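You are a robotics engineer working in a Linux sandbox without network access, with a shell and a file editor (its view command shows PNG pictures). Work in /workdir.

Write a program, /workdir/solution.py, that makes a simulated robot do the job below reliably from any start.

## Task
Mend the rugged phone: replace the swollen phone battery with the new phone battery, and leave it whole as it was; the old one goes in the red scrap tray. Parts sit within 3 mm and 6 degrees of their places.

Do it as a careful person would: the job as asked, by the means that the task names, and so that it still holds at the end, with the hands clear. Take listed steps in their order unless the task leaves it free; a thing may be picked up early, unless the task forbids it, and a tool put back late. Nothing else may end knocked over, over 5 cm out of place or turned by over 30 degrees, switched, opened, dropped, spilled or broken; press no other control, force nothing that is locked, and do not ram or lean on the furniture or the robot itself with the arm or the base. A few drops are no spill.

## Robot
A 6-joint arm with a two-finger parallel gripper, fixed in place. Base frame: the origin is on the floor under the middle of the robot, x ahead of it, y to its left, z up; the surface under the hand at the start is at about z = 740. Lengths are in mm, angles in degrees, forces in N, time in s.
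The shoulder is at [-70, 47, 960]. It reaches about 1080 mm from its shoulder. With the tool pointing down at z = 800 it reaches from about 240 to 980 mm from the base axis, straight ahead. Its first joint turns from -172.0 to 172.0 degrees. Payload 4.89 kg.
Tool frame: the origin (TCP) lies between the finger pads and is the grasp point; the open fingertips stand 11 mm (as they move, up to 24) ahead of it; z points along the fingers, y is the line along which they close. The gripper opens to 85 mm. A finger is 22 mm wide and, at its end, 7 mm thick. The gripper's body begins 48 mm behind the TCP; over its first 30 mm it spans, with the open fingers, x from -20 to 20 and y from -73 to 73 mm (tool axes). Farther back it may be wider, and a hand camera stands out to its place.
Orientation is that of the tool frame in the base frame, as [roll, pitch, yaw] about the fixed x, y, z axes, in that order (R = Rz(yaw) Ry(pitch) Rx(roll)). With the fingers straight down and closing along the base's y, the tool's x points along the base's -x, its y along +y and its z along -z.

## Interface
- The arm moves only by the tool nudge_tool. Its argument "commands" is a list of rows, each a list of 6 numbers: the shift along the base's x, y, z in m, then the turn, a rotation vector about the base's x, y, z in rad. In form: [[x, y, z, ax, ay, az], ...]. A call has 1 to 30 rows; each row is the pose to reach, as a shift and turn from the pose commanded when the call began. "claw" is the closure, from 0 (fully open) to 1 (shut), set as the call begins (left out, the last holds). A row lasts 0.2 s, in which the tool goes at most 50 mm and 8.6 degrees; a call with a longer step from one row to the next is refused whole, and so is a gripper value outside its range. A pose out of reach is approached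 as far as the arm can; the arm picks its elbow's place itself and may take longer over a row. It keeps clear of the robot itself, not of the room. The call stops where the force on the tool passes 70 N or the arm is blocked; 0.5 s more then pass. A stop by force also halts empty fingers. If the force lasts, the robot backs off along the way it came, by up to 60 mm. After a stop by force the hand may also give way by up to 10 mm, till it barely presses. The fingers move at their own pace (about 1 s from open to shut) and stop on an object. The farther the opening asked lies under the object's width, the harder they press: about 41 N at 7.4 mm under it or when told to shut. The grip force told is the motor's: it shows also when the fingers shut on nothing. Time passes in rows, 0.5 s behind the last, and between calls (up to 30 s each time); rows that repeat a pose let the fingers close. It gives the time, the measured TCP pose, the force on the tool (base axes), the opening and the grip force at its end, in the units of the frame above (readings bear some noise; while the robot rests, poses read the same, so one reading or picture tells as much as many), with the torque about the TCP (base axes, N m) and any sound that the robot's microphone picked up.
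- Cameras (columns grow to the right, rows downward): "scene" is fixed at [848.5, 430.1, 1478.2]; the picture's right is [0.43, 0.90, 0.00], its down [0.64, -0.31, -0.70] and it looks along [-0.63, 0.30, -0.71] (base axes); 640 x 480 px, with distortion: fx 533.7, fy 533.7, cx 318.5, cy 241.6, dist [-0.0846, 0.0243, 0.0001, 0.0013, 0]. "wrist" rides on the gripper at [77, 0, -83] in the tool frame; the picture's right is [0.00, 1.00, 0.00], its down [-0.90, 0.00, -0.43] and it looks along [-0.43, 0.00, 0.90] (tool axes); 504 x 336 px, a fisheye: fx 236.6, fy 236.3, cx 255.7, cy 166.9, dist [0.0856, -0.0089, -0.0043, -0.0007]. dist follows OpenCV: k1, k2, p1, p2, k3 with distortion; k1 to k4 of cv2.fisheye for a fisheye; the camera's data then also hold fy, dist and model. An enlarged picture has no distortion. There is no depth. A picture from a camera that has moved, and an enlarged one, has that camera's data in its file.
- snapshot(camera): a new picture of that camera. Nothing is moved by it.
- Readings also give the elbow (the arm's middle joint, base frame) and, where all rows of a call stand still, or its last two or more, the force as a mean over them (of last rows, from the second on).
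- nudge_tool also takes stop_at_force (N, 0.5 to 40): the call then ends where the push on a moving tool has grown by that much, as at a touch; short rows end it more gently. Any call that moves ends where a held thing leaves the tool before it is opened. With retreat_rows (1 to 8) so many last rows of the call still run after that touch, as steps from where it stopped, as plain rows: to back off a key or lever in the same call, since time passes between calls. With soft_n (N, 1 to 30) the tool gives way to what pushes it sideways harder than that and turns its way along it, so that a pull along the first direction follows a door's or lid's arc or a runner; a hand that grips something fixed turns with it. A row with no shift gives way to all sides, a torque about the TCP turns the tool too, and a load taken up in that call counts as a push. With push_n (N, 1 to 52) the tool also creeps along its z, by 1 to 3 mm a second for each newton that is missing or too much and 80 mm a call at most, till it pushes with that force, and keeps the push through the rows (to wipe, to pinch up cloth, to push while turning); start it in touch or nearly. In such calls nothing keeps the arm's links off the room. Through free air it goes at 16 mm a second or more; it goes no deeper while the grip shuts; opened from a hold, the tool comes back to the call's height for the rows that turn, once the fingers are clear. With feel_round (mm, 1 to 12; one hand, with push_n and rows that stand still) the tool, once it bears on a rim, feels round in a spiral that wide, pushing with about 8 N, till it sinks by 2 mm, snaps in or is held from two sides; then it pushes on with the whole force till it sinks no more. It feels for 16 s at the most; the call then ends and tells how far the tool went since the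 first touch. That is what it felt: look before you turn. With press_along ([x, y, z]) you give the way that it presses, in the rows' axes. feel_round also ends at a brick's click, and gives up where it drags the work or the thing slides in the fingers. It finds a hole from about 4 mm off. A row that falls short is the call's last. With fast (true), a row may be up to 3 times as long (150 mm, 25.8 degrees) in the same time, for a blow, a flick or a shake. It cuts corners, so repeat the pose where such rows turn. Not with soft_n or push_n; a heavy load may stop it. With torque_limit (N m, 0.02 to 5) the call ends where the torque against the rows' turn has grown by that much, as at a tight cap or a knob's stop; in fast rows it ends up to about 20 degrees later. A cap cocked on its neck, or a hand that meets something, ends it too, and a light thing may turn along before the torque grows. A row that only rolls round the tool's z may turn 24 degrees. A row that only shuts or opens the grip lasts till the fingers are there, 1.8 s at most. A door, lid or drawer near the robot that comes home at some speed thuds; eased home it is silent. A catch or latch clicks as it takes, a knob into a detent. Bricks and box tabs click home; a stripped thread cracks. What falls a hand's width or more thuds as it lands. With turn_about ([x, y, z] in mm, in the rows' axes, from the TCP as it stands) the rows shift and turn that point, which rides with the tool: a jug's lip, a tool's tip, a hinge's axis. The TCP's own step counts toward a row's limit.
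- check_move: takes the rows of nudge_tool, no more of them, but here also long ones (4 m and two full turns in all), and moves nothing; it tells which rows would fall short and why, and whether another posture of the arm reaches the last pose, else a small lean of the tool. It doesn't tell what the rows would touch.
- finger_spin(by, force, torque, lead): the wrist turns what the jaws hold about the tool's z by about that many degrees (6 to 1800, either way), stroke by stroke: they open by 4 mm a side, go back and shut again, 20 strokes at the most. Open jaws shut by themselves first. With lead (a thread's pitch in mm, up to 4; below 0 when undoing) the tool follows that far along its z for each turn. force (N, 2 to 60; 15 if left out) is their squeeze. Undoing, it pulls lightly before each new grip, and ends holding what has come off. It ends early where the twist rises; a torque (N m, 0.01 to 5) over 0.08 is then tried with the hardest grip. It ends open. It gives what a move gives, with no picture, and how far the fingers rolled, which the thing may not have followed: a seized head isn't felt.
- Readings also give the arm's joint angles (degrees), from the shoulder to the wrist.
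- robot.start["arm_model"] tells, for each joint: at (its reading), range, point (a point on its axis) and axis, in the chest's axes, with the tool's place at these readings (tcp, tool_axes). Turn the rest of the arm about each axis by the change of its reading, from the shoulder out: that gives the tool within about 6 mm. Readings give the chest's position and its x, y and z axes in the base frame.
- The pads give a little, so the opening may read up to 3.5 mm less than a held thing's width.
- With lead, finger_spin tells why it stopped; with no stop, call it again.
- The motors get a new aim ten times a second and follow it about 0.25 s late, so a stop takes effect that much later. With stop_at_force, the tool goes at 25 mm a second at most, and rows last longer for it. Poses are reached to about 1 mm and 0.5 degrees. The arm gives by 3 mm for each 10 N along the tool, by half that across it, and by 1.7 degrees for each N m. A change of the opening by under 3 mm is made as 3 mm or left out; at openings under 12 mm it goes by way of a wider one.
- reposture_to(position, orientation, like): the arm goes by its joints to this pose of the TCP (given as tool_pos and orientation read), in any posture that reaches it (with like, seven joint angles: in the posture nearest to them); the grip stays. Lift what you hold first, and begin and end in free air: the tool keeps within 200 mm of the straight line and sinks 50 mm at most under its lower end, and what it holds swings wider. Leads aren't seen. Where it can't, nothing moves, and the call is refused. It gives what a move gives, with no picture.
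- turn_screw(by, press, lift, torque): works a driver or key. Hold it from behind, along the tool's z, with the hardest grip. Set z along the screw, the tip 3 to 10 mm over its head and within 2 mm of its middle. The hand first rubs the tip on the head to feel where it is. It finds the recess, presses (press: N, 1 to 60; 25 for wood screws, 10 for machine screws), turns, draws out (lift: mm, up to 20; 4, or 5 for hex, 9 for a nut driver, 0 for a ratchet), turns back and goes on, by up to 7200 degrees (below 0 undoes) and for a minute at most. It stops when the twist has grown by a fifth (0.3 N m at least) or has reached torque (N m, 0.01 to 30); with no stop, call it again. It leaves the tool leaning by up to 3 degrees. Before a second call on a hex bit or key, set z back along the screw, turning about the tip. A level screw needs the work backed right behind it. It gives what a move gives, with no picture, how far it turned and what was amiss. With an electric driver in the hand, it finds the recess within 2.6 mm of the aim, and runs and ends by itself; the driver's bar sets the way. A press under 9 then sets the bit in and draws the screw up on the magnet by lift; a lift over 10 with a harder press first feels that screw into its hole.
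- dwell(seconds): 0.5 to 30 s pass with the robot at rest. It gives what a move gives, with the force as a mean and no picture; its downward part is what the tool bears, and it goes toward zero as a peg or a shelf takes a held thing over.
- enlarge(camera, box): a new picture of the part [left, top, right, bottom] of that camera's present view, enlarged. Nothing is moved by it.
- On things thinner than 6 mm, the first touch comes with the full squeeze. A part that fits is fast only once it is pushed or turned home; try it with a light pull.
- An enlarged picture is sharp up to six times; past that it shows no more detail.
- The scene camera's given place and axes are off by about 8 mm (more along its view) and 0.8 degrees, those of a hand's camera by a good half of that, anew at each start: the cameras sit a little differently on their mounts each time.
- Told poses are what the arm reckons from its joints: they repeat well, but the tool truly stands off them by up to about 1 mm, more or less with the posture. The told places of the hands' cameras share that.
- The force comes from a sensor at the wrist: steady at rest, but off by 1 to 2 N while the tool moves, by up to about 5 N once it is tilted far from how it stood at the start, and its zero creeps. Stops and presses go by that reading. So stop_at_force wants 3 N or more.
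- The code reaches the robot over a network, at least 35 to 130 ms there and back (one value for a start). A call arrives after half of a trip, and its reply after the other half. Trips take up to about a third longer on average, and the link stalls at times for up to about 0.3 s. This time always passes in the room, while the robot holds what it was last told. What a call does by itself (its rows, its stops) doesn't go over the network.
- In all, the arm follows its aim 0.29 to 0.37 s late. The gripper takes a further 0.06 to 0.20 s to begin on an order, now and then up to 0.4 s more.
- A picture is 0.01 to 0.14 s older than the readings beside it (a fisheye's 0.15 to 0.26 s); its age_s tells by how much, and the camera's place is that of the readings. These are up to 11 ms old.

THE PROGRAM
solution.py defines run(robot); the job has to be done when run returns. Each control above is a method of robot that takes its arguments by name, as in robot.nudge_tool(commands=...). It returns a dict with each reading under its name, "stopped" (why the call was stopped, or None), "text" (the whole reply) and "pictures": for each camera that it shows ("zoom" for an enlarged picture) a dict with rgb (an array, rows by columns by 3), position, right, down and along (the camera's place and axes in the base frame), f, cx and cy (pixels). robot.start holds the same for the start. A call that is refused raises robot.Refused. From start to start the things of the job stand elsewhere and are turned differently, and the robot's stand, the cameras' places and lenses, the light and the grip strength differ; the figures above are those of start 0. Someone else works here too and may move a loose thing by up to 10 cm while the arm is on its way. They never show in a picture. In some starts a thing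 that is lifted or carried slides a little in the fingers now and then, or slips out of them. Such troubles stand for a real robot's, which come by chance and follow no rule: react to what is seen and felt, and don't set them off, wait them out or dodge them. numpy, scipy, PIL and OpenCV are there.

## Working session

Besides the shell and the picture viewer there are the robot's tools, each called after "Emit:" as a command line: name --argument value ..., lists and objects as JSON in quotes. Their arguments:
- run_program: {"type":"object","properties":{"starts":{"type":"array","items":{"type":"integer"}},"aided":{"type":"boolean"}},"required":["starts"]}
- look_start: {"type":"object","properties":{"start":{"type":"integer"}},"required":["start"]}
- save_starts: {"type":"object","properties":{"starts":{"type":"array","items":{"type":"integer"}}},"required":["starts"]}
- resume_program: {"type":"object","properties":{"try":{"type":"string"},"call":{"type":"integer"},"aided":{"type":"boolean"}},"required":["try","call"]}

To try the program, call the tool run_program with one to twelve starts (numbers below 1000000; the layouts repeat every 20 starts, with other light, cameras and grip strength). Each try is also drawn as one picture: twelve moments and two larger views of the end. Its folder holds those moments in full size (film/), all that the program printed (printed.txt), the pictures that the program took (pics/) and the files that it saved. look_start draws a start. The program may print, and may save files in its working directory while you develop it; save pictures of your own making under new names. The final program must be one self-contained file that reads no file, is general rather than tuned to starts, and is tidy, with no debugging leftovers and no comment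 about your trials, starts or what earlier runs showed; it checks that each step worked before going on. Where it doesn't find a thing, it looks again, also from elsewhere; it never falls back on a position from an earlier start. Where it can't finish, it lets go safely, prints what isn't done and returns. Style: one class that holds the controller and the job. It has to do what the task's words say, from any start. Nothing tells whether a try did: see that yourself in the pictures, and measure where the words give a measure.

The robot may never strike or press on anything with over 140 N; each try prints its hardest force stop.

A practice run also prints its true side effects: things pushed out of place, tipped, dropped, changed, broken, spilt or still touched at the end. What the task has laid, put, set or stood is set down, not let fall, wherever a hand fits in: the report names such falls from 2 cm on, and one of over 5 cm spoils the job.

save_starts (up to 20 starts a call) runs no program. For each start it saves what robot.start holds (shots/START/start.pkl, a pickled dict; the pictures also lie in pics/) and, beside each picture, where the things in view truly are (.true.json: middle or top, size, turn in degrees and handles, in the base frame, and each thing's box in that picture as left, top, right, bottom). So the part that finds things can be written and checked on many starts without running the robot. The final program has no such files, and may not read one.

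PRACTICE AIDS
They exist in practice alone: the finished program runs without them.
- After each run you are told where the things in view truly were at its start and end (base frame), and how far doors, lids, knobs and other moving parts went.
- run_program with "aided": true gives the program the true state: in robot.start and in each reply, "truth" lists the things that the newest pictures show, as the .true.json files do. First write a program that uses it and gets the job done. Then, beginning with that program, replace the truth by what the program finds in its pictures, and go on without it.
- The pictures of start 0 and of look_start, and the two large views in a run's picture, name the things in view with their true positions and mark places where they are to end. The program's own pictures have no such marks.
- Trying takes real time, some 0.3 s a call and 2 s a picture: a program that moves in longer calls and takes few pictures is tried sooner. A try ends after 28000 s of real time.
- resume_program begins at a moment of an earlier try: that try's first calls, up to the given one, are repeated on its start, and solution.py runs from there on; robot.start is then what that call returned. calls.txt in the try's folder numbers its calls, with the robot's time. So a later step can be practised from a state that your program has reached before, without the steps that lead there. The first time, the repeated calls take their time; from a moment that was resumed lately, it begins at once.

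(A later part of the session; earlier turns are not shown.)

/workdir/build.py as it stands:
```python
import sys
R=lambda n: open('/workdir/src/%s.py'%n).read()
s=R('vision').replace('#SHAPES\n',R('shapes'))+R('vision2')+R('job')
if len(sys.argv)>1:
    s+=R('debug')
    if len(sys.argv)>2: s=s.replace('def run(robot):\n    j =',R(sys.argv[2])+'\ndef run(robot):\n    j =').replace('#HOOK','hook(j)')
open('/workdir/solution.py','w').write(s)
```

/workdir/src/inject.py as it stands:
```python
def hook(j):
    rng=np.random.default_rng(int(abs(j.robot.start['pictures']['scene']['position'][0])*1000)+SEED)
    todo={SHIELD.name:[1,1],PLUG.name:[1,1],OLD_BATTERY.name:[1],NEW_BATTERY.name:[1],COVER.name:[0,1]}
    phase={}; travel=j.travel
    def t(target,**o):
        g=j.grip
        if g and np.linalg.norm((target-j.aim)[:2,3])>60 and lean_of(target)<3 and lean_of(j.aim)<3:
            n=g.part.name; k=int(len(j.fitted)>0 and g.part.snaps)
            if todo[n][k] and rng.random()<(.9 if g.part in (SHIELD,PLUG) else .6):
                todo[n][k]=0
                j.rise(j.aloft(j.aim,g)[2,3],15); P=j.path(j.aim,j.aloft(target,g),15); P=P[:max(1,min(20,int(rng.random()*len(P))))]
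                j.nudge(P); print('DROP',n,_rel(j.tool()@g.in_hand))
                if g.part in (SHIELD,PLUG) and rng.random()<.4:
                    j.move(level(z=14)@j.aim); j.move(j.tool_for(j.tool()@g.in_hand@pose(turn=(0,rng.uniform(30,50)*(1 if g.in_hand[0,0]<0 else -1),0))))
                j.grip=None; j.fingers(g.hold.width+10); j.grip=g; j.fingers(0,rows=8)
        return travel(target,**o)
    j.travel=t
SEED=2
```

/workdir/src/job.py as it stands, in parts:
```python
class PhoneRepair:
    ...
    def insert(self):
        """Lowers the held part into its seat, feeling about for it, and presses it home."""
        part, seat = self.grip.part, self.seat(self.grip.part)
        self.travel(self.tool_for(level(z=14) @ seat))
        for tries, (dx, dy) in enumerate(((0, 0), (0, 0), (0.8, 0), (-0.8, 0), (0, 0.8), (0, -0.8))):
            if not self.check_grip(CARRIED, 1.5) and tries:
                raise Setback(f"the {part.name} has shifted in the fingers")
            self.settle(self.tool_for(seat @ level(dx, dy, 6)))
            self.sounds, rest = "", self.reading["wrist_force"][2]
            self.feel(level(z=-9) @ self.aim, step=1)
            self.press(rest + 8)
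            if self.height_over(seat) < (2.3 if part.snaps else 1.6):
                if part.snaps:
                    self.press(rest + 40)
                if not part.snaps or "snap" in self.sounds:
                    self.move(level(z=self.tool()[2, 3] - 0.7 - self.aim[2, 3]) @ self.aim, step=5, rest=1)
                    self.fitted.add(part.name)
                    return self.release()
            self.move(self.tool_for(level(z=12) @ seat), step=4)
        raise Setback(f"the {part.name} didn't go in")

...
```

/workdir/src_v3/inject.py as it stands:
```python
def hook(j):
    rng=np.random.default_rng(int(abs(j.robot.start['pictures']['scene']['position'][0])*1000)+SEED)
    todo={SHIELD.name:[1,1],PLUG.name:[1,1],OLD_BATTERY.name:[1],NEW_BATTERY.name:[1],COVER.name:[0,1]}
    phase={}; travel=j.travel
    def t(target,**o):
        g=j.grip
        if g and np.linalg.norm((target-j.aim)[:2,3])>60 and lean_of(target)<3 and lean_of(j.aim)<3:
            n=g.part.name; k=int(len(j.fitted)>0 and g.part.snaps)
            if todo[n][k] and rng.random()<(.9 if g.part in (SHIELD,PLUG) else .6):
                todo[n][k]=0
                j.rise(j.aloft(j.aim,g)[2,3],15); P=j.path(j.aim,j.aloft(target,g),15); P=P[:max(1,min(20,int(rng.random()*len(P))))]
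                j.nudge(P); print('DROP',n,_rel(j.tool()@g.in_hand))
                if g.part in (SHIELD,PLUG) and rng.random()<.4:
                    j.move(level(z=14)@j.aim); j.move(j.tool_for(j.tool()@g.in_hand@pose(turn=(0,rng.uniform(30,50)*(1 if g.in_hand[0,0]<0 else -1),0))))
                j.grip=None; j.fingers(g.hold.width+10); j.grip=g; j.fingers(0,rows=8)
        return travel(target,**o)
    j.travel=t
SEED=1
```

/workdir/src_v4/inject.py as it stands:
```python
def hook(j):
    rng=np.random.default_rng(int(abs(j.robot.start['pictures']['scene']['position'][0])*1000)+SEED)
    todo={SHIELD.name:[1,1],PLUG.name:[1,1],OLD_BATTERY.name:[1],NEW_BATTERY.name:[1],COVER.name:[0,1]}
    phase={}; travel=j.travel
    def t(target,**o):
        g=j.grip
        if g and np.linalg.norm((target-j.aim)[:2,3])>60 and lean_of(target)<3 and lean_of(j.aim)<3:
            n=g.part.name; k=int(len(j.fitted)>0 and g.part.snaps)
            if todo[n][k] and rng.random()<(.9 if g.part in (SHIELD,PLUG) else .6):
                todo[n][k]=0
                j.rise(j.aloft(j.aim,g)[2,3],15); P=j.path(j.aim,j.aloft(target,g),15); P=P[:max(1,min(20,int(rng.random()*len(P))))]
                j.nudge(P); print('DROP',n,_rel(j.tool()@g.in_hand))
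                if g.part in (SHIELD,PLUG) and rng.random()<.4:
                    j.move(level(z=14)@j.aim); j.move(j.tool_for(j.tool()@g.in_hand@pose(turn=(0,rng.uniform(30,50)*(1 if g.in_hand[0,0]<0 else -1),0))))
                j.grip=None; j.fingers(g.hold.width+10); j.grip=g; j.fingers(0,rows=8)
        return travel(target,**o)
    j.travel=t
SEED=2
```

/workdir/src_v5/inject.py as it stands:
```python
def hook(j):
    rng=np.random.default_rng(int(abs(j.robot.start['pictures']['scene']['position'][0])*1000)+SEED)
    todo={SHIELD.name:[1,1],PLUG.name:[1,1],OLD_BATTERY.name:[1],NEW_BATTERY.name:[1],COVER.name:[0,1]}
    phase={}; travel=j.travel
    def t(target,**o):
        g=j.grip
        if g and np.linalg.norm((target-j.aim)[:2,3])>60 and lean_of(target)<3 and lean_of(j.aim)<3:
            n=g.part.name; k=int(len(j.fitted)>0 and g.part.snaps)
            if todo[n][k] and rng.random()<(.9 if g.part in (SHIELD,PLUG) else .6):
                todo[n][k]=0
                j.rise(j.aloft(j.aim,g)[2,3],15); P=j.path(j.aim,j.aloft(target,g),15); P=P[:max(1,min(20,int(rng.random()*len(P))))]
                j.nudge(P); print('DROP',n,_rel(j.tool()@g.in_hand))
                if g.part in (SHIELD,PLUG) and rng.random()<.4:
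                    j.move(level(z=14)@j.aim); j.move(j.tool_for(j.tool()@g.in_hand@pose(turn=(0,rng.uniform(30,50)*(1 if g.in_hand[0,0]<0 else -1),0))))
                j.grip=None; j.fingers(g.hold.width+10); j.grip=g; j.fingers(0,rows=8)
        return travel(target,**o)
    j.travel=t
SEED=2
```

```bash
cd /workdir && grep "pic \[36\]" runs/028_start1/log.txt | cut -c1-200
```

```text
      fit connector shield marks pic [36] 0.5 score 0.35 [-20.91, -0.24, 14.51, 0.32, 0.7, 0.97]
      fit connector shield marks pic [36] 0.5 score 0.20 [-21.1, 0.04, 13.1, 0.32, 0.32, 0.27]
      fit connector shield marks pic [36] 0.5 score 0.21 [-21.12, 0.27, 12.03, 0.31, 0.24, -0.19]
      fit connector shield marks pic [36] 0.5 score 0.20 [-21.15, 0.52, 10.87, 0.31, 0.16, 0.22]
      fit connector shield marks pic [36] 0.5 score 0.12 [-21.14, 0.15, 9.52, 0.31, 0.32, -0.68]
      fit connector shield marks pic [36] 0.5 score 0.10 [-21.15, 0.08, 8.35, 0.31, 0.21, -0.67]
      fit connector shield marks pic [36] 0.5 score 0.13 [-21.13, 0.18, 7.13, 0.31, 0.34, 0.06]
      fit connector shield marks pic [36] 0.5 score 0.23 [-27.66, -0.21, 14.07, 0.32, 0.12, -0.08]
      fit connector shield marks pic [36] 0.5 score 0.21 [-26.56, -0.25, 14.21, 0.32, 0.37, -0.08]
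      fit connector shield marks pic [36] 0.5 score 0.21 [-25.61, -0.23, 14.13, 0.32, 0.28, -0.15]
      fit connector shield marks pic [36] 0.5 score 0.17 [-24.65, -0.19, 14.03, 0.32, 0.1, -0.21]
      fit connector shield marks pic [36] 0.5 score 0.18 [-23.61, -0.22, 14.08, 0.32, 0.28, 0.01]
      fit connector shield marks pic [36] 0.5 score 0.17 [-22.64, -0.18, 14.02, 0.32, 0.16, -0.18]
      fit connector shield marks pic [36] 0.5 score 0.19 [-21.62, -0.18, 14.04, 0.32, 0.18, 0.1]
      fit connector shield marks pic [36] 0.5 score 0.61 [-20.29, 0.06, 14.83, 0.31, 0.94, -0.69]
      fit connector shield marks pic [36] 0.5 score 0.74 [-19.57, -0.04, 14.22, 0.32, 0.2, -0.76]
      fit connector shield marks pic [36] 0.5 score 0.70 [-18.8, -0.13, 13.76, 0.32, -0.44, -0.03]
      fit connector shield marks pic [36] 0.5 score 0.33 [-17.74, -0.01, 13.75, 0.31, 0.09, 1.24]
      fit connector shield marks pic [36] 0.5 score 0.32 [-16.64, -0.16, 14.04, 0.32, 0.13, 0.16]
      fit connector shield marks pic [36] 0.5 score 0.29 [-15.59, -0.2, 14.17, 0.32, 0.23, 0.15]
      fit connector shield marks pic [36] 0.5 score 0.32 [-14.61, -0.17, 14.14, 0.31, 0.26, 0.48]
      fit connector shield marks pic [36] 5 score 0.77 [-19.2, -0.18, 13.81, 0.34, -0.03, -0.75]
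```

```bash
cd /workdir && sed -i 's/(2.3 if part.snaps else 1.6)/(3.3 if part.snaps else 1.6)/' src/job.py && python3 build.py d && cat rep.py
```

```text
import sys,glob,re
for d in sorted(glob.glob('/workdir/runs/%03d_start*'%int(sys.argv[1])),key=lambda d:int(d.split('start')[-1])):
    L=open(d+'/log.txt').read().splitlines(); print('==',d.split('/')[-1], 'done',sum(l.startswith('Done') for l in L),'searches',sum('> recognise' in l for l in L),'surveys',sum('> survey' in l for l in L),'reach-',sum('REACH False' in l for l in L),[l.split()[1] for l in L if l.startswith('    #')][-1:])
    last=None
    for i,l in enumerate(L):
        if l.startswith(('Trying','Stopped','CRASH','The hand','DROP')) or 'thud' in l or ('MEASURE' in l and 'None' in l) or 'SURVEY' in l or ('PLAN' in l and 'REACH' in L[i-1]): print('   ',l.strip()[:230])
        if 'GRIP' in l:
            v=eval(l[l.index('['):]); n=l.split('GRIP')[1].split('[')[0]
            if last and last[0]==n and max(abs(a-b) for a,b in zip(v,last[1]))>1.0: print('    SLID',n,last[1],v)
            last=(n,v)
        if '> pick' in l: last=None
    H=[l.split()[1:] for l in L if 'HEIGHT' in l]
    print('    H',' | '.join('%s (%.1f,%.1f)'%(h[0],float(h[1][1:-1]),float(h[2][:-1])) for h in H))
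```

Emit:
run_program --starts '[206,312,313,314,315,316,317,318,319,300,301,302]' --aided true

```text
start 206: the program ran to its end; ended at 362 s after 253 calls; force stops 0; side effects: none; picture: runs/029_start206/film.png
truly, at the start (base frame, mm): new phone battery middle [416.0, 485.0, 744.0], turned -16.0 degrees; phone back cover middle [605.0, 308.0, 776.0], turned -45.0 degrees; red scrap tray top [774.0, 159.0, 744.0], turned -45.0 degrees
truly, at the end (base frame, mm): phone back cover middle [605.0, 308.0, 776.0], turned -45.0 degrees; swollen phone battery middle [774.0, 160.0, 748.0], turned -45.0 degrees; red scrap tray top [774.0, 159.0, 744.0], turned -45.0 degrees; scrap tray middle [774.0, 159.0, 751.0], turned -45.0 degrees; speed controller middle [887.0, -11.0, 744.0], turned -45.0 degrees; flight controller middle [951.0, 53.0, 744.0], turned -45.0 degrees; drone camera middle [1002.0, 104.0, 752.0], turned -45.0 degrees; motor arm middle [1008.0, -60.0, 757.0], turned 133.0 degrees; motor arm middle [967.0, -102.0, 757.0], turned 137.0 degrees; motor arm middle [1054.0, -15.0, 757.0], turned 136.0 degrees; motor arm middle [1097.0, 28.0, 757.0], turned 134.0 degrees; leaflet middle [839.0, 517.0, 873.0], turned -42.0 degrees

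start 312: the program ran to its end; ended at 349 s after 263 calls; force stops 0; side effects: none; picture: runs/029_start312/film.png
truly, at the start (base frame, mm): new phone battery middle [349.0, 718.0, 744.0], turned -20.0 degrees; phone back cover middle [310.0, 595.0, 776.0], turned 0.0 degrees; red scrap tray top [535.0, 610.0, 744.0], turned 0.0 degrees; scrap tray middle [535.0, 610.0, 751.0], turned 0.0 degrees
truly, at the end (base frame, mm): phone back cover middle [310.0, 595.0, 776.0], turned 0.0 degrees; swollen phone battery middle [535.0, 611.0, 748.0], turned 0.0 degrees; red scrap tray top [535.0, 610.0, 744.0], turned 0.0 degrees; scrap tray middle [535.0, 610.0, 751.0], turned 0.0 degrees; speed controller middle [735.0, 570.0, 744.0], turned 0.0 degrees; flight controller middle [735.0, 660.0, 744.0], turned 0.0 degrees; drone camera middle [735.0, 732.0, 752.0], turned 0.0 degrees; motor arm middle [856.0, 620.0, 757.0], turned 178.0 degrees; motor arm middle [856.0, 561.0, 757.0], turned -178.0 degrees; motor arm middle [856.0, 684.0, 757.0], turned -179.0 degrees; motor arm middle [856.0, 745.0, 757.0], turned 179.0 degrees; leaflet middle [309.0, 868.0, 873.0], turned 1.0 degrees

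start 313: the program ran to its end; ended at 348 s after 257 calls; force stops 0; side effects: none; picture: runs/029_start313/film.png
truly, at the start (base frame, mm): new phone battery middle [149.0, 565.0, 744.0], turned 28.0 degrees; phone back cover middle [360.0, 595.0, 776.0], turned 0.0 degrees; red scrap tray top [585.0, 610.0, 744.0], turned 0.0 degrees
truly, at the end (base frame, mm): phone back cover middle [360.0, 595.0, 776.0], turned 0.0 degrees; swollen phone battery middle [585.0, 610.0, 748.0], turned 0.0 degrees; red scrap tray top [585.0, 610.0, 744.0], turned 0.0 degrees; scrap tray middle [585.0, 610.0, 751.0], turned 0.0 degrees; speed controller middle [785.0, 570.0, 744.0], turned 0.0 degrees; flight controller middle [785.0, 660.0, 744.0], turned 0.0 degrees; drone camera middle [785.0, 733.0, 752.0], turned 0.0 degrees; motor arm middle [906.0, 620.0, 757.0], turned 178.0 degrees; motor arm middle [906.0, 562.0, 757.0], turned -178.0 degrees; motor arm middle [906.0, 685.0, 757.0], turned -179.0 degrees; motor arm middle [906.0, 745.0, 757.0], turned 179.0 degrees; leaflet middle [290.0, 869.0, 873.0], turned 15.0 degrees

start 314: the program ran to its end; ended at 369 s after 242 calls; force stops 0; side effects: none; picture: runs/029_start314/film.png
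truly, at the start (base frame, mm): new phone battery middle [200.0, 369.0, 744.0], turned 27.0 degrees; phone back cover middle [260.0, 545.0, 776.0], turned 0.0 degrees; red scrap tray top [485.0, 560.0, 744.0], turned 0.0 degrees
truly, at the end (base frame, mm): phone back cover middle [260.0, 545.0, 776.0], turned 0.0 degrees; swollen phone battery middle [485.0, 560.0, 748.0], turned 0.0 degrees; red scrap tray top [485.0, 560.0, 744.0], turned 0.0 degrees; scrap tray middle [485.0, 560.0, 751.0], turned 0.0 degrees; speed controller middle [685.0, 520.0, 744.0], turned 0.0 degrees; flight controller middle [685.0, 610.0, 744.0], turned 0.0 degrees; drone camera middle [685.0, 682.0, 752.0], turned 0.0 degrees; leaflet middle [320.0, 765.0, 873.0], turned 12.0 degrees; motor arm middle [806.0, 570.0, 757.0], turned 178.0 degrees; motor arm middle [806.0, 511.0, 757.0], turned -178.0 degrees; motor arm middle [806.0, 635.0, 757.0], turned -179.0 degrees; motor arm middle [806.0, 695.0, 757.0], turned 179.0 degrees

start 315: the program ran to its end; ended at 365 s after 265 calls; force stops 0; side effects: none; picture: runs/029_start315/film.png
truly, at the start (base frame, mm): new phone battery middle [73.0, 646.0, 744.0], turned 74.0 degrees; phone back cover middle [310.0, 645.0, 776.0], turned 0.0 degrees; red scrap tray top [535.0, 660.0, 744.0], turned 0.0 degrees
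truly, at the end (base frame, mm): phone back cover middle [310.0, 645.0, 776.0], turned 0.0 degrees; swollen phone battery middle [536.0, 660.0, 748.0], turned 0.0 degrees; red scrap tray top [535.0, 660.0, 744.0], turned 0.0 degrees; scrap tray middle [535.0, 660.0, 751.0], turned 0.0 degrees; speed controller middle [735.0, 620.0, 744.0], turned 0.0 degrees; flight controller middle [735.0, 710.0, 744.0], turned 0.0 degrees; motor arm middle [856.0, 670.0, 757.0], turned 178.0 degrees; motor arm middle [856.0, 611.0, 757.0], turned -178.0 degrees; motor arm middle [856.0, 734.0, 757.0], turned -179.0 degrees; motor arm middle [856.0, 795.0, 757.0], turned 179.0 degrees; leaflet middle [209.0, 935.0, 873.0], turned 7.0 degrees

start 316: the program ran to its end; ended at 437 s after 294 calls; force stops 0; side effects: none; picture: runs/029_start316/film.png
truly, at the start (base frame, mm): new phone battery middle [358.0, 658.0, 744.0], turned 12.0 degrees; phone back cover middle [310.0, 545.0, 776.0], turned 0.0 degrees; red scrap tray top [535.0, 560.0, 744.0], turned 0.0 degrees
truly, at the end (base frame, mm): phone back cover middle [310.0, 545.0, 776.0], turned 0.0 degrees; swollen phone battery middle [535.0, 560.0, 748.0], turned 0.0 degrees; red scrap tray top [535.0, 560.0, 744.0], turned 0.0 degrees; scrap tray middle [535.0, 560.0, 751.0], turned 0.0 degrees; speed controller middle [735.0, 520.0, 744.0], turned 0.0 degrees; flight controller middle [735.0, 610.0, 744.0], turned 0.0 degrees; drone camera middle [735.0, 683.0, 752.0], turned 0.0 degrees; leaflet middle [421.0, 838.0, 873.0], turned -5.0 degrees; motor arm middle [856.0, 570.0, 757.0], turned 178.0 degrees; motor arm middle [856.0, 512.0, 757.0], turned -178.0 degrees; motor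 arm middle [856.0, 635.0, 757.0], turned -179.0 degrees; motor arm middle [856.0, 695.0, 757.0], turned 179.0 degrees
Trying again: the new battery slipped out of the fingers.
Trying again: the fingers didn't close on the new battery.

start 317: the program ran to its end; ended at 381 s after 269 calls; force stops 0; side effects: none; picture: runs/029_start317/film.png
truly, at the start (base frame, mm): new phone battery middle [242.0, 540.0, 744.0], turned 165.0 degrees; phone back cover middle [360.0, 695.0, 776.0], turned 0.0 degrees; red scrap tray top [585.0, 710.0, 744.0], turned 0.0 degrees
truly, at the end (base frame, mm): phone back cover middle [360.0, 695.0, 776.0], turned 0.0 degrees; swollen phone battery middle [586.0, 710.0, 748.0], turned 0.0 degrees; red scrap tray top [585.0, 710.0, 744.0], turned 0.0 degrees; scrap tray middle [585.0, 710.0, 751.0], turned 0.0 degrees; speed controller middle [785.0, 670.0, 744.0], turned 0.0 degrees; flight controller middle [785.0, 760.0, 744.0], turned 0.0 degrees; drone camera middle [785.0, 832.0, 752.0], turned 0.0 degrees; leaflet middle [433.0, 944.0, 873.0], turned 16.0 degrees; motor arm middle [906.0, 720.0, 757.0], turned 178.0 degrees; motor arm middle [906.0, 661.0, 757.0], turned -178.0 degrees; motor arm middle [906.0, 784.0, 757.0], turned -179.0 degrees; motor arm middle [906.0, 845.0, 757.0], turned 179.0 degrees

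start 318: the program ran to its end; ended at 431 s after 290 calls; force stops 0; side effects: none; picture: runs/029_start318/film.png
truly, at the start (base frame, mm): new phone battery middle [70.0, 646.0, 744.0], turned -52.0 degrees; phone back cover middle [310.0, 645.0, 776.0], turned 0.0 degrees; red scrap tray top [535.0, 660.0, 744.0], turned 0.0 degrees
truly, at the end (base frame, mm): phone back cover middle [310.0, 645.0, 776.0], turned 0.0 degrees; swollen phone battery middle [535.0, 660.0, 748.0], turned 0.0 degrees; red scrap tray top [535.0, 660.0, 744.0], turned 0.0 degrees; scrap tray middle [535.0, 660.0, 751.0], turned 0.0 degrees; speed controller middle [735.0, 620.0, 744.0], turned 0.0 degrees; flight controller middle [735.0, 710.0, 744.0], turned 0.0 degrees; drone camera middle [735.0, 782.0, 752.0], turned 0.0 degrees; leaflet middle [392.0, 915.0, 873.0], turned -16.0 degrees; motor arm middle [856.0, 670.0, 757.0], turned 178.0 degrees; motor arm middle [856.0, 611.0, 757.0], turned -178.0 degrees; motor arm middle [856.0, 734.0, 757.0], turned -179.0 degrees; motor arm middle [856.0, 795.0, 757.0], turned 179.0 degrees
Trying again: the swollen battery slipped out of the fingers.

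start 319: the program ran to its end; ended at 363 s after 255 calls; force stops 0; side effects: none; picture: runs/029_start319/film.png
truly, at the start (base frame, mm): new phone battery middle [217.0, 399.0, 744.0], turned 23.0 degrees; phone back cover middle [310.0, 545.0, 776.0], turned 0.0 degrees; red scrap tray top [535.0, 560.0, 744.0], turned 0.0 degrees; scrap tray middle [535.0, 560.0, 751.0], turned 0.0 degrees
truly, at the end (base frame, mm): phone back cover middle [310.0, 545.0, 776.0], turned 0.0 degrees; swollen phone battery middle [535.0, 559.0, 748.0], turned 0.0 degrees; red scrap tray top [535.0, 560.0, 744.0], turned 0.0 degrees; scrap tray middle [535.0, 560.0, 751.0], turned 0.0 degrees; speed controller middle [735.0, 520.0, 744.0], turned 0.0 degrees; flight controller middle [735.0, 610.0, 744.0], turned 0.0 degrees; drone camera middle [735.0, 683.0, 752.0], turned 0.0 degrees; motor arm middle [856.0, 570.0, 757.0], turned 178.0 degrees; motor arm middle [856.0, 512.0, 757.0], turned -178.0 degrees; motor arm middle [856.0, 635.0, 757.0], turned -179.0 degrees; motor arm middle [856.0, 695.0, 757.0], turned 179.0 degrees; leaflet middle [275.0, 776.0, 873.0], turned -8.0 degrees

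start 300: the program ran to its end; ended at 379 s after 265 calls; force stops 0; side effects: none; picture: runs/029_start300/film.png
truly, at the start (base frame, mm): new phone battery middle [57.0, 694.0, 744.0], turned 50.0 degrees; phone back cover middle [310.0, 695.0, 776.0], turned 0.0 degrees; red scrap tray top [535.0, 710.0, 744.0], turned 0.0 degrees
truly, at the end (base frame, mm): phone back cover middle [310.0, 695.0, 776.0], turned 0.0 degrees; swollen phone battery middle [534.0, 710.0, 748.0], turned 0.0 degrees; red scrap tray top [535.0, 710.0, 744.0], turned 0.0 degrees; scrap tray middle [535.0, 710.0, 751.0], turned 0.0 degrees; speed controller middle [735.0, 670.0, 744.0], turned 0.0 degrees; flight controller middle [735.0, 760.0, 744.0], turned 0.0 degrees; leaflet middle [441.0, 948.0, 873.0], turned -2.0 degrees; drone camera middle [735.0, 833.0, 752.0], turned 0.0 degrees; motor arm middle [856.0, 720.0, 757.0], turned 178.0 degrees; motor arm middle [856.0, 662.0, 757.0], turned -178.0 degrees; motor arm middle [856.0, 785.0, 757.0], turned -179.0 degrees; motor arm middle [856.0, 845.0, 757.0], turned 179.0 degrees

start 301: the program ran to its end; ended at 674 s after 373 calls; force stops 0; side effects: none; picture: runs/029_start301/film.png
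truly, at the start (base frame, mm): new phone battery middle [132.0, 659.0, 744.0], turned -83.0 degrees; phone back cover middle [310.0, 545.0, 776.0], turned 0.0 degrees; red scrap tray top [535.0, 560.0, 744.0], turned 0.0 degrees; leaflet middle [315.0, 854.0, 873.0], turned -7.0 degrees; scrap tray middle [535.0, 560.0, 751.0], turned 0.0 degrees
truly, at the end (base frame, mm): phone back cover middle [310.0, 545.0, 776.0], turned 0.0 degrees; swollen phone battery middle [535.0, 560.0, 748.0], turned 0.0 degrees; red scrap tray top [535.0, 560.0, 744.0], turned 0.0 degrees; scrap tray middle [535.0, 560.0, 751.0], turned 0.0 degrees; speed controller middle [735.0, 520.0, 744.0], turned 0.0 degrees; flight controller middle [735.0, 610.0, 744.0], turned 0.0 degrees; drone camera middle [735.0, 683.0, 752.0], turned 0.0 degrees; motor arm middle [856.0, 570.0, 757.0], turned 178.0 degrees; motor arm middle [856.0, 512.0, 757.0], turned -178.0 degrees; motor arm middle [856.0, 635.0, 757.0], turned -179.0 degrees; motor arm middle [856.0, 695.0, 757.0], turned 179.0 degrees; leaflet middle [315.0, 854.0, 873.0], turned -7.0 degrees
Trying again: the battery connector slipped out of the fingers.

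start 302: the program ran to its end; ended at 463 s after 299 calls; force stops 0; side effects: none; picture: runs/029_start302/film.png
truly, at the start (base frame, mm): new phone battery middle [266.0, 631.0, 744.0], turned 173.0 degrees; phone back cover middle [260.0, 545.0, 776.0], turned 0.0 degrees; red scrap tray top [485.0, 560.0, 744.0], turned 0.0 degrees
truly, at the end (base frame, mm): phone back cover middle [260.0, 545.0, 776.0], turned 0.0 degrees; swollen phone battery middle [485.0, 559.0, 748.0], turned 0.0 degrees; red scrap tray top [485.0, 560.0, 744.0], turned 0.0 degrees; scrap tray middle [485.0, 560.0, 751.0], turned 0.0 degrees; speed controller middle [685.0, 520.0, 744.0], turned 0.0 degrees; flight controller middle [685.0, 610.0, 744.0], turned 0.0 degrees; drone camera middle [685.0, 682.0, 752.0], turned 0.0 degrees; leaflet middle [301.0, 802.0, 873.0], turned -2.0 degrees; motor arm middle [806.0, 570.0, 757.0], turned 178.0 degrees; motor arm middle [806.0, 511.0, 757.0], turned -178.0 degrees; motor arm middle [806.0, 635.0, 757.0], turned -179.0 degrees; motor arm middle [806.0, 695.0, 757.0], turned 179.0 degrees
Trying again: the new battery slipped out of the fingers.
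```

```bash
cd /workdir && python3 rep.py 29
```

```text
== 029_start206 done 10 searches 6 surveys 0 reach- 0 ['t362']
    H -0.22 (0.2,0.4) | 1.60 (-0.2,0.7) | 0.31 (0.7,-0.1) | 1.50 (0.1,-0.2)
== 029_start300 done 10 searches 6 surveys 0 reach- 0 ['t379']
    H 0.12 (0.0,0.4) | 1.13 (0.5,0.3) | 1.09 (0.1,0.0) | 1.19 (-0.3,-0.1)
== 029_start301 done 10 searches 20 surveys 8 reach- 0 ['t674']
    Trying again: the battery connector slipped out of the fingers.
    SURVEY battery connector None
    SURVEY battery connector None
    SURVEY battery connector None
    SURVEY battery connector None
    MEASURE battery connector None
    MEASURE battery connector None
    MEASURE battery connector None
    MEASURE battery connector None
    MEASURE battery connector None
    MEASURE battery connector None
    MEASURE battery connector None
    MEASURE battery connector None
    MEASURE battery connector None
    MEASURE battery connector None
    MEASURE battery connector None
    MEASURE battery connector None
    MEASURE battery connector None
    MEASURE battery connector None
    SURVEY battery connector None
    SURVEY battery connector None
    SURVEY battery connector [-118.57, -237.82, -16.27, -168.12, -88.64, 1.76]
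    PLAN 2s battery connector axis 1 grasp [-100.24, -233.46, 3.08, 0.49, 55.0, 14.04] room 2.2 goal [27.96, -114.0, 4.33, 0.0, -20.33, -0.0] part [41.9, -114.0, -18.8, -0.0, -16.0, -180.0]
    SURVEY battery connector [41.74, -114.38, -22.0, 0.0, 0.0, 179.65]
    H -0.18 (0.2,-0.1) | 1.33 (0.3,0.5) | 1.20 (0.2,0.1) | 1.22 (0.1,-0.0)
== 029_start302 done 10 searches 6 surveys 1 reach- 0 ['t463']
    PLAN 1s new battery axis 0 grasp [5.43, 86.7, -4.92, 0.0, 0.0, 83.36] room 1.5 goal [-106.0, -114.0, -4.92, 0.0, -0.0, 90.0] part [-106.0, -114.0, -22.0, 0.0, -0.0, 180.0]
    Trying again: the new battery slipped out of the fingers.
    SURVEY new battery [-106.7, -114.2, -22.0, 0.0, 0.0, 175.22]
    H -0.41 (-0.2,0.3) | 1.20 (0.1,0.3) | 1.32 (-0.5,0.3) | 0.96 (0.3,0.1)
== 029_start312 done 10 searches 6 surveys 0 reach- 0 ['t349']
    SLID  battery connector  [0.01, -0.03, -28.52, -0.2, -0.17, -0.03] [0.34, -0.01, -31.09, -0.19, -0.35, -0.17]
    H -0.41 (-0.0,-0.1) | 3.58 (-0.1,0.1) | 1.21 (0.4,0.1) | 1.54 (0.3,-0.0) | 1.13 (-0.1,0.0)
== 029_start313 done 10 searches 6 surveys 0 reach- 0 ['t348']
    H -0.17 (0.0,-0.5) | 1.42 (0.3,0.1) | 1.14 (0.1,0.2) | 0.90 (0.0,0.4)
== 029_start314 done 10 searches 6 surveys 0 reach- 0 ['t369']
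    H -0.32 (0.2,0.4) | 1.60 (0.1,-0.1) | 1.13 (0.2,0.2) | 1.11 (0.1,0.2)
== 029_start315 done 10 searches 9 surveys 0 reach- 0 ['t365']
    MEASURE scrap tray None
    MEASURE scrap tray None
    MEASURE scrap tray None
    H 0.00 (0.1,-0.1) | 1.38 (0.1,0.2) | 1.48 (0.2,-0.2) | 1.12 (0.3,-0.3)
== 029_start316 done 10 searches 7 surveys 1 reach- 0 ['t437']
    Trying again: the new battery slipped out of the fingers.
    SURVEY new battery [50.88, 110.74, -22.0, 0.0, 0.0, 14.49]
    Trying again: the fingers didn't close on the new battery.
    MEASURE new battery None
    H -0.22 (-0.1,0.6) | 1.10 (0.1,-0.2) | 1.34 (0.3,0.2) | 0.80 (0.4,0.5)
== 029_start317 done 10 searches 6 surveys 0 reach- 1 ['t381']
    H -0.08 (0.1,-0.2) | 1.49 (0.3,0.2) | 0.37 (0.4,0.2) | 1.05 (0.1,0.5)
== 029_start318 done 10 searches 6 surveys 1 reach- 0 ['t431']
    Trying again: the swollen battery slipped out of the fingers.
    SURVEY swollen battery [22.93, -0.0, 0.0, 0.0, 0.0, 0.23]
    SLID  new battery  [-0.36, -0.03, -23.76, -0.11, -0.13, -179.93] [-0.35, 0.0, -23.84, -0.12, -0.38, 179.97]
    H -0.14 (-0.3,-0.2) | 1.28 (0.3,-0.1) | 1.30 (0.4,0.1) | 1.05 (0.0,-0.0)
== 029_start319 done 10 searches 6 surveys 0 reach- 0 ['t363']
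    H 0.19 (0.2,-0.2) | 1.17 (-0.2,0.2) | 1.25 (0.4,0.1) | 1.23 (-0.1,0.1)
```

```bash
cd /workdir && grep -n -B12 -A14 "MEASURE scrap tray None" runs/029_start315/log.txt | cut -c1-170 | head -120; echo; grep -v "      fit.* 0.5 score" runs/029_start312/log.txt | grep -B14 -A12 "HEIGHT 3.58" | cut -c1-200
```

```text
194-      fit scrap tray marks pic [21] 10 score 0.60 [215.95, 18.19, -23.17, 0.0, -0.0, 0.46]
195-      fit scrap tray marks pic [22] 10 score 0.52 [50.61, 239.62, -24.62, -0.01, -0.07, 7.02]
196-      fit scrap tray marks pic [23] 10 score 0.38 [-102.03, 227.53, -23.25, 0.0, 0.03, -5.08]
197-    #96 t141 [20.03, 0.17, 207.8, -0.0, 0.0, -0.17] err [0.0, 0.2, -0.2] F [0.0, -0.5, -0.1] op 85.3 0.0 j6 56.6  
198-  > recognise scrap tray
199-      fit scrap tray marks pic [24] 10 score 0.18 [-12.45, -1.03, -18.49, 0.01, -0.03, 0.02]
200-      fit scrap tray marks pic [24] 10 score 0.45 [167.94, 15.18, -20.64, 0.0, -0.01, -0.11]
201-      fit scrap tray marks pic [24] 10 score 0.05 [42.07, 0.18, -23.27, 0.0, -0.0, -0.25]
202-      fit scrap tray marks pic [24] 10 score 0.03 [-40.86, 1.39, -22.89, 0.0, -0.0, -0.03]
203-      fit scrap tray marks pic [24] 10 score 0.34 [31.8, -48.91, -23.07, 0.0, -0.0, 89.94]
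204-      fit scrap tray marks pic [25] 10 score 0.43 [167.94, 15.56, -22.06, 0.0, -0.02, 0.03]
205-  > measure scrap tray
206:  MEASURE scrap tray None
207-    #99 t143 [19.95, 19.77, 207.8, -0.0, 0.0, -0.17] err [-0.1, -0.2, -0.2] F [0.0, -0.9, -0.4] op 85.3 0.0 j6 57.4  
208-  > recognise scrap tray
209-      fit scrap tray marks pic [26] 10 score 0.20 [-12.92, 1.06, -24.2, 0.01, -0.01, 0.48]
210-      fit scrap tray marks pic [26] 10 score 0.45 [168.02, 15.3, -20.26, -0.0, -0.02, 0.11]
211-      fit scrap tray marks pic [26] 10 score 0.07 [42.21, 1.38, -23.86, 0.01, -0.0, 0.31]
212-      fit scrap tray marks pic [26] 10 score 0.08 [-42.22, 1.09, -25.23, 0.02, -0.01, 0.07]
213-      fit scrap tray marks pic [26] 10 score 0.36 [31.77, -49.68, -22.88, 0.0, -0.01, 90.06]
214-      fit scrap tray marks pic [27] 10 score 0.43 [168.02, 15.52, -21.85, -0.0, -0.02, 0.01]
215-  > measure scrap tray
216:  MEASURE scrap tray None
217-    #102 t146 [-170.05, 20.0, 208.2, 0.1, 0.0, -0.17] err [-0.1, 0.0, 0.2] F [0.7, -0.6, -0.1] op 85.3 0.1 j6 71.9  
218-  > recognise scrap tray
219-      fit scrap tray marks pic [28] 10 score 0.05 [-48.92, 1.2, -23.03, 0.01, -0.0, 0.21]
220-      fit scrap tray marks pic [28] 10 score 0.07 [-166.89, 7.66, -21.55, 0.0, 0.0, 172.37]
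221-      fit scrap tray marks pic [28] 10 score 0.03 [-115.26, 1.49, -22.3, 0.0, 0.0, 0.08]
222-      fit scrap tray marks pic [28] 10 score 0.04 [-81.92, 0.94, -23.14, 0.0, 0.0, 0.22]
223-      fit scrap tray marks pic [28] 10 score 0.02 [-24.91, -19.03, -21.95, 0.0, 0.0, 91.72]
224-  > measure scrap tray
225:  MEASURE scrap tray None
226-  > can_reach
227-  REACH True
228-    #105 t149 [209.55, 20.13, 207.5, 0.1, 0.0, -0.17] err [-0.4, 0.1, -0.5] F [0.1, 0.0, -0.2] op 85.3 0.0 j6 46.1  
229-  > recognise scrap tray
230-      fit scrap tray marks pic [29] 10 score 1.00 [224.02, 15.99, -20.63, -0.0, 0.02, -0.0]
231-      fit scrap tray marks pic [29] 10 score 0.57 [259.03, 15.95, -20.88, 0.0, -0.02, 179.9]
232-      fit scrap tray marks pic [29] 10 score 0.47 [192.98, 16.03, -20.67, -0.0, 0.0, 179.88]
233-      fit scrap tray marks pic [29] 10 score 0.48 [167.61, 15.77, -20.82, -0.01, -0.01, 0.49]
234-      fit scrap tray marks pic [29] 10 score 0.36 [242.74, 43.58, -21.98, 0.0, 0.01, 89.93]
235-      fit scrap tray marks pic [30] 10 score 1.00 [224.77, 16.08, -22.09, 0.02, 0.05, 0.01]
236-  > measure scrap tray
237-  > can_reach
238-  REACH True
239-    #109 t152 [234.97, 15.93, 82.7, 0.1, 0.0, -0.17] err [0.2, -0.1, 0.4] F [0.5, -0.1, 0.3] op 85.3 0.1 j6 44.6  

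  > check_grip
      fit battery connector marks pic [39] 0.2 score 1.00 [-86.8, -116.06, -21.99, 0.0, -0.06, 0.18]
  GRIP battery connector [0.01, -0.02, -28.49, -0.2, -0.06, -0.15]
    #168 t224 [-86.8, -116.43, 16.3, 0.2, -0.0, 0.34] err [0.2, -0.4, -0.4] F [0.5, -0.1, -0.1] op 17.9 35.7 j6 55.6  
  > insert
    #169 t226 [-87.5, -116.84, 47.1, 0.2, -0.0, 0.34] err [-0.5, -0.8, -0.4] F [0.5, 0.2, -0.3] op 17.9 35.9 j6 55.6  
    #170 t228 [-26.68, -0.39, 47.2, 0.2, -0.0, 0.34] err [-0.1, -0.1, -0.3] F [0.5, -0.4, -0.1] op 17.9 36.2 j6 57.0  
    #171 t229 [-26.77, -0.69, 42.8, 0.2, -0.0, 0.34] err [-0.2, -0.4, 0.3] F [0.5, 0.0, 0.1] op 17.9 36.0 j6 57.0  
  > check_grip
  GRIP battery connector [0.01, -0.03, -28.52, -0.2, -0.17, -0.03]
    #173 t231 [-26.57, -0.59, 34.5, 0.2, -0.0, 0.34] err [-0.1, -0.3, -0.0] F [0.7, -0.2, 0.3] op 17.9 36.5 j6 57.0  
    #174 t233 [-26.68, -0.39, 32.3, 0.2, 0.1, 0.34] err [0.0, 0.0, 0.0] F [-0.1, 0.4, 0.7] op 17.9 35.7 j6 57.0 stopped in row 5: the force on the tool changed by as much as was asked; the commanded p
    #175 t234 [-26.68, -0.19, 32.1, 0.2, -0.0, 0.34] err [0.0, 0.2, 2.7] F [-0.4, -1.0, 6.9] op 17.9 35.9 j6 57.0  
  > height_over
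  HEIGHT 3.58 [-0.1, 0.08, 3.58, 0.0, -0.17, 0.31]
    #176 t236 [-26.28, -0.39, 40.5, 0.2, 0.2, -0.16] err [0.2, -0.1, -0.0] F [0.8, 0.0, -0.3] op 17.9 36.2 j6 57.4  
  > check_grip
      fit battery connector marks pic [41] 5 score 0.96 [-26.04, -0.29, 9.41, 0.01, -0.15, -0.33]
  GRIP battery connector [0.34, -0.01, -31.09, -0.19, -0.35, -0.17]
    #178 t238 [-26.28, -0.49, 37.2, 0.2, 0.2, -0.16] err [0.4, -0.2, 0.1] F [0.6, 0.0, 0.4] op 17.9 36.2 j6 57.4  
    #179 t240 [-26.58, -0.39, 32.4, 0.2, 0.2, -0.16] err [0.0, 0.0, 0.0] F [0.3, 0.2, 0.5] op 17.9 35.5 j6 57.4 stopped in row 7: the force on the tool changed by as much as was asked; the commanded p
    #180 t242 [-26.48, -0.19, 32.3, 0.2, 0.1, -0.16] err [0.1, 0.2, 2.9] F [-0.2, -0.9, 7.1] op 17.9 35.8 j6 57.5  
  > height_over
  HEIGHT 1.21 [0.39, 0.1, 1.21, 0.01, -0.25, -0.33]
    #181 t243 [-26.48, 0.11, 32.1, 0.3, 0.1, -0.16] err [0.1, 0.5, 6.7] F [-1.6, -3.1, 16.0] op 17.9 36.1 j6 57.4  
    #182 t245 [-26.88, -0.19, 31.1, 0.3, 0.2, -0.16] err [-0.3, 0.2, 9.7] F [-5.0, -3.7, 22.9] op 17.9 35.8 j6 57.4  heard: snap
    #183 t246 [-26.88, -0.19, 31.1, 0.3, 0.2, -0.16] err [-0.3, 0.2, 0.7] F [-2.1, 1.0, 2.9] op 17.9 35.7 j6 57.4  
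```

```bash
cd /workdir && sed -i 's/^SEED=2/SEED=3/' src/inject.py && python3 build.py d inject
```

```text
(no output)
```

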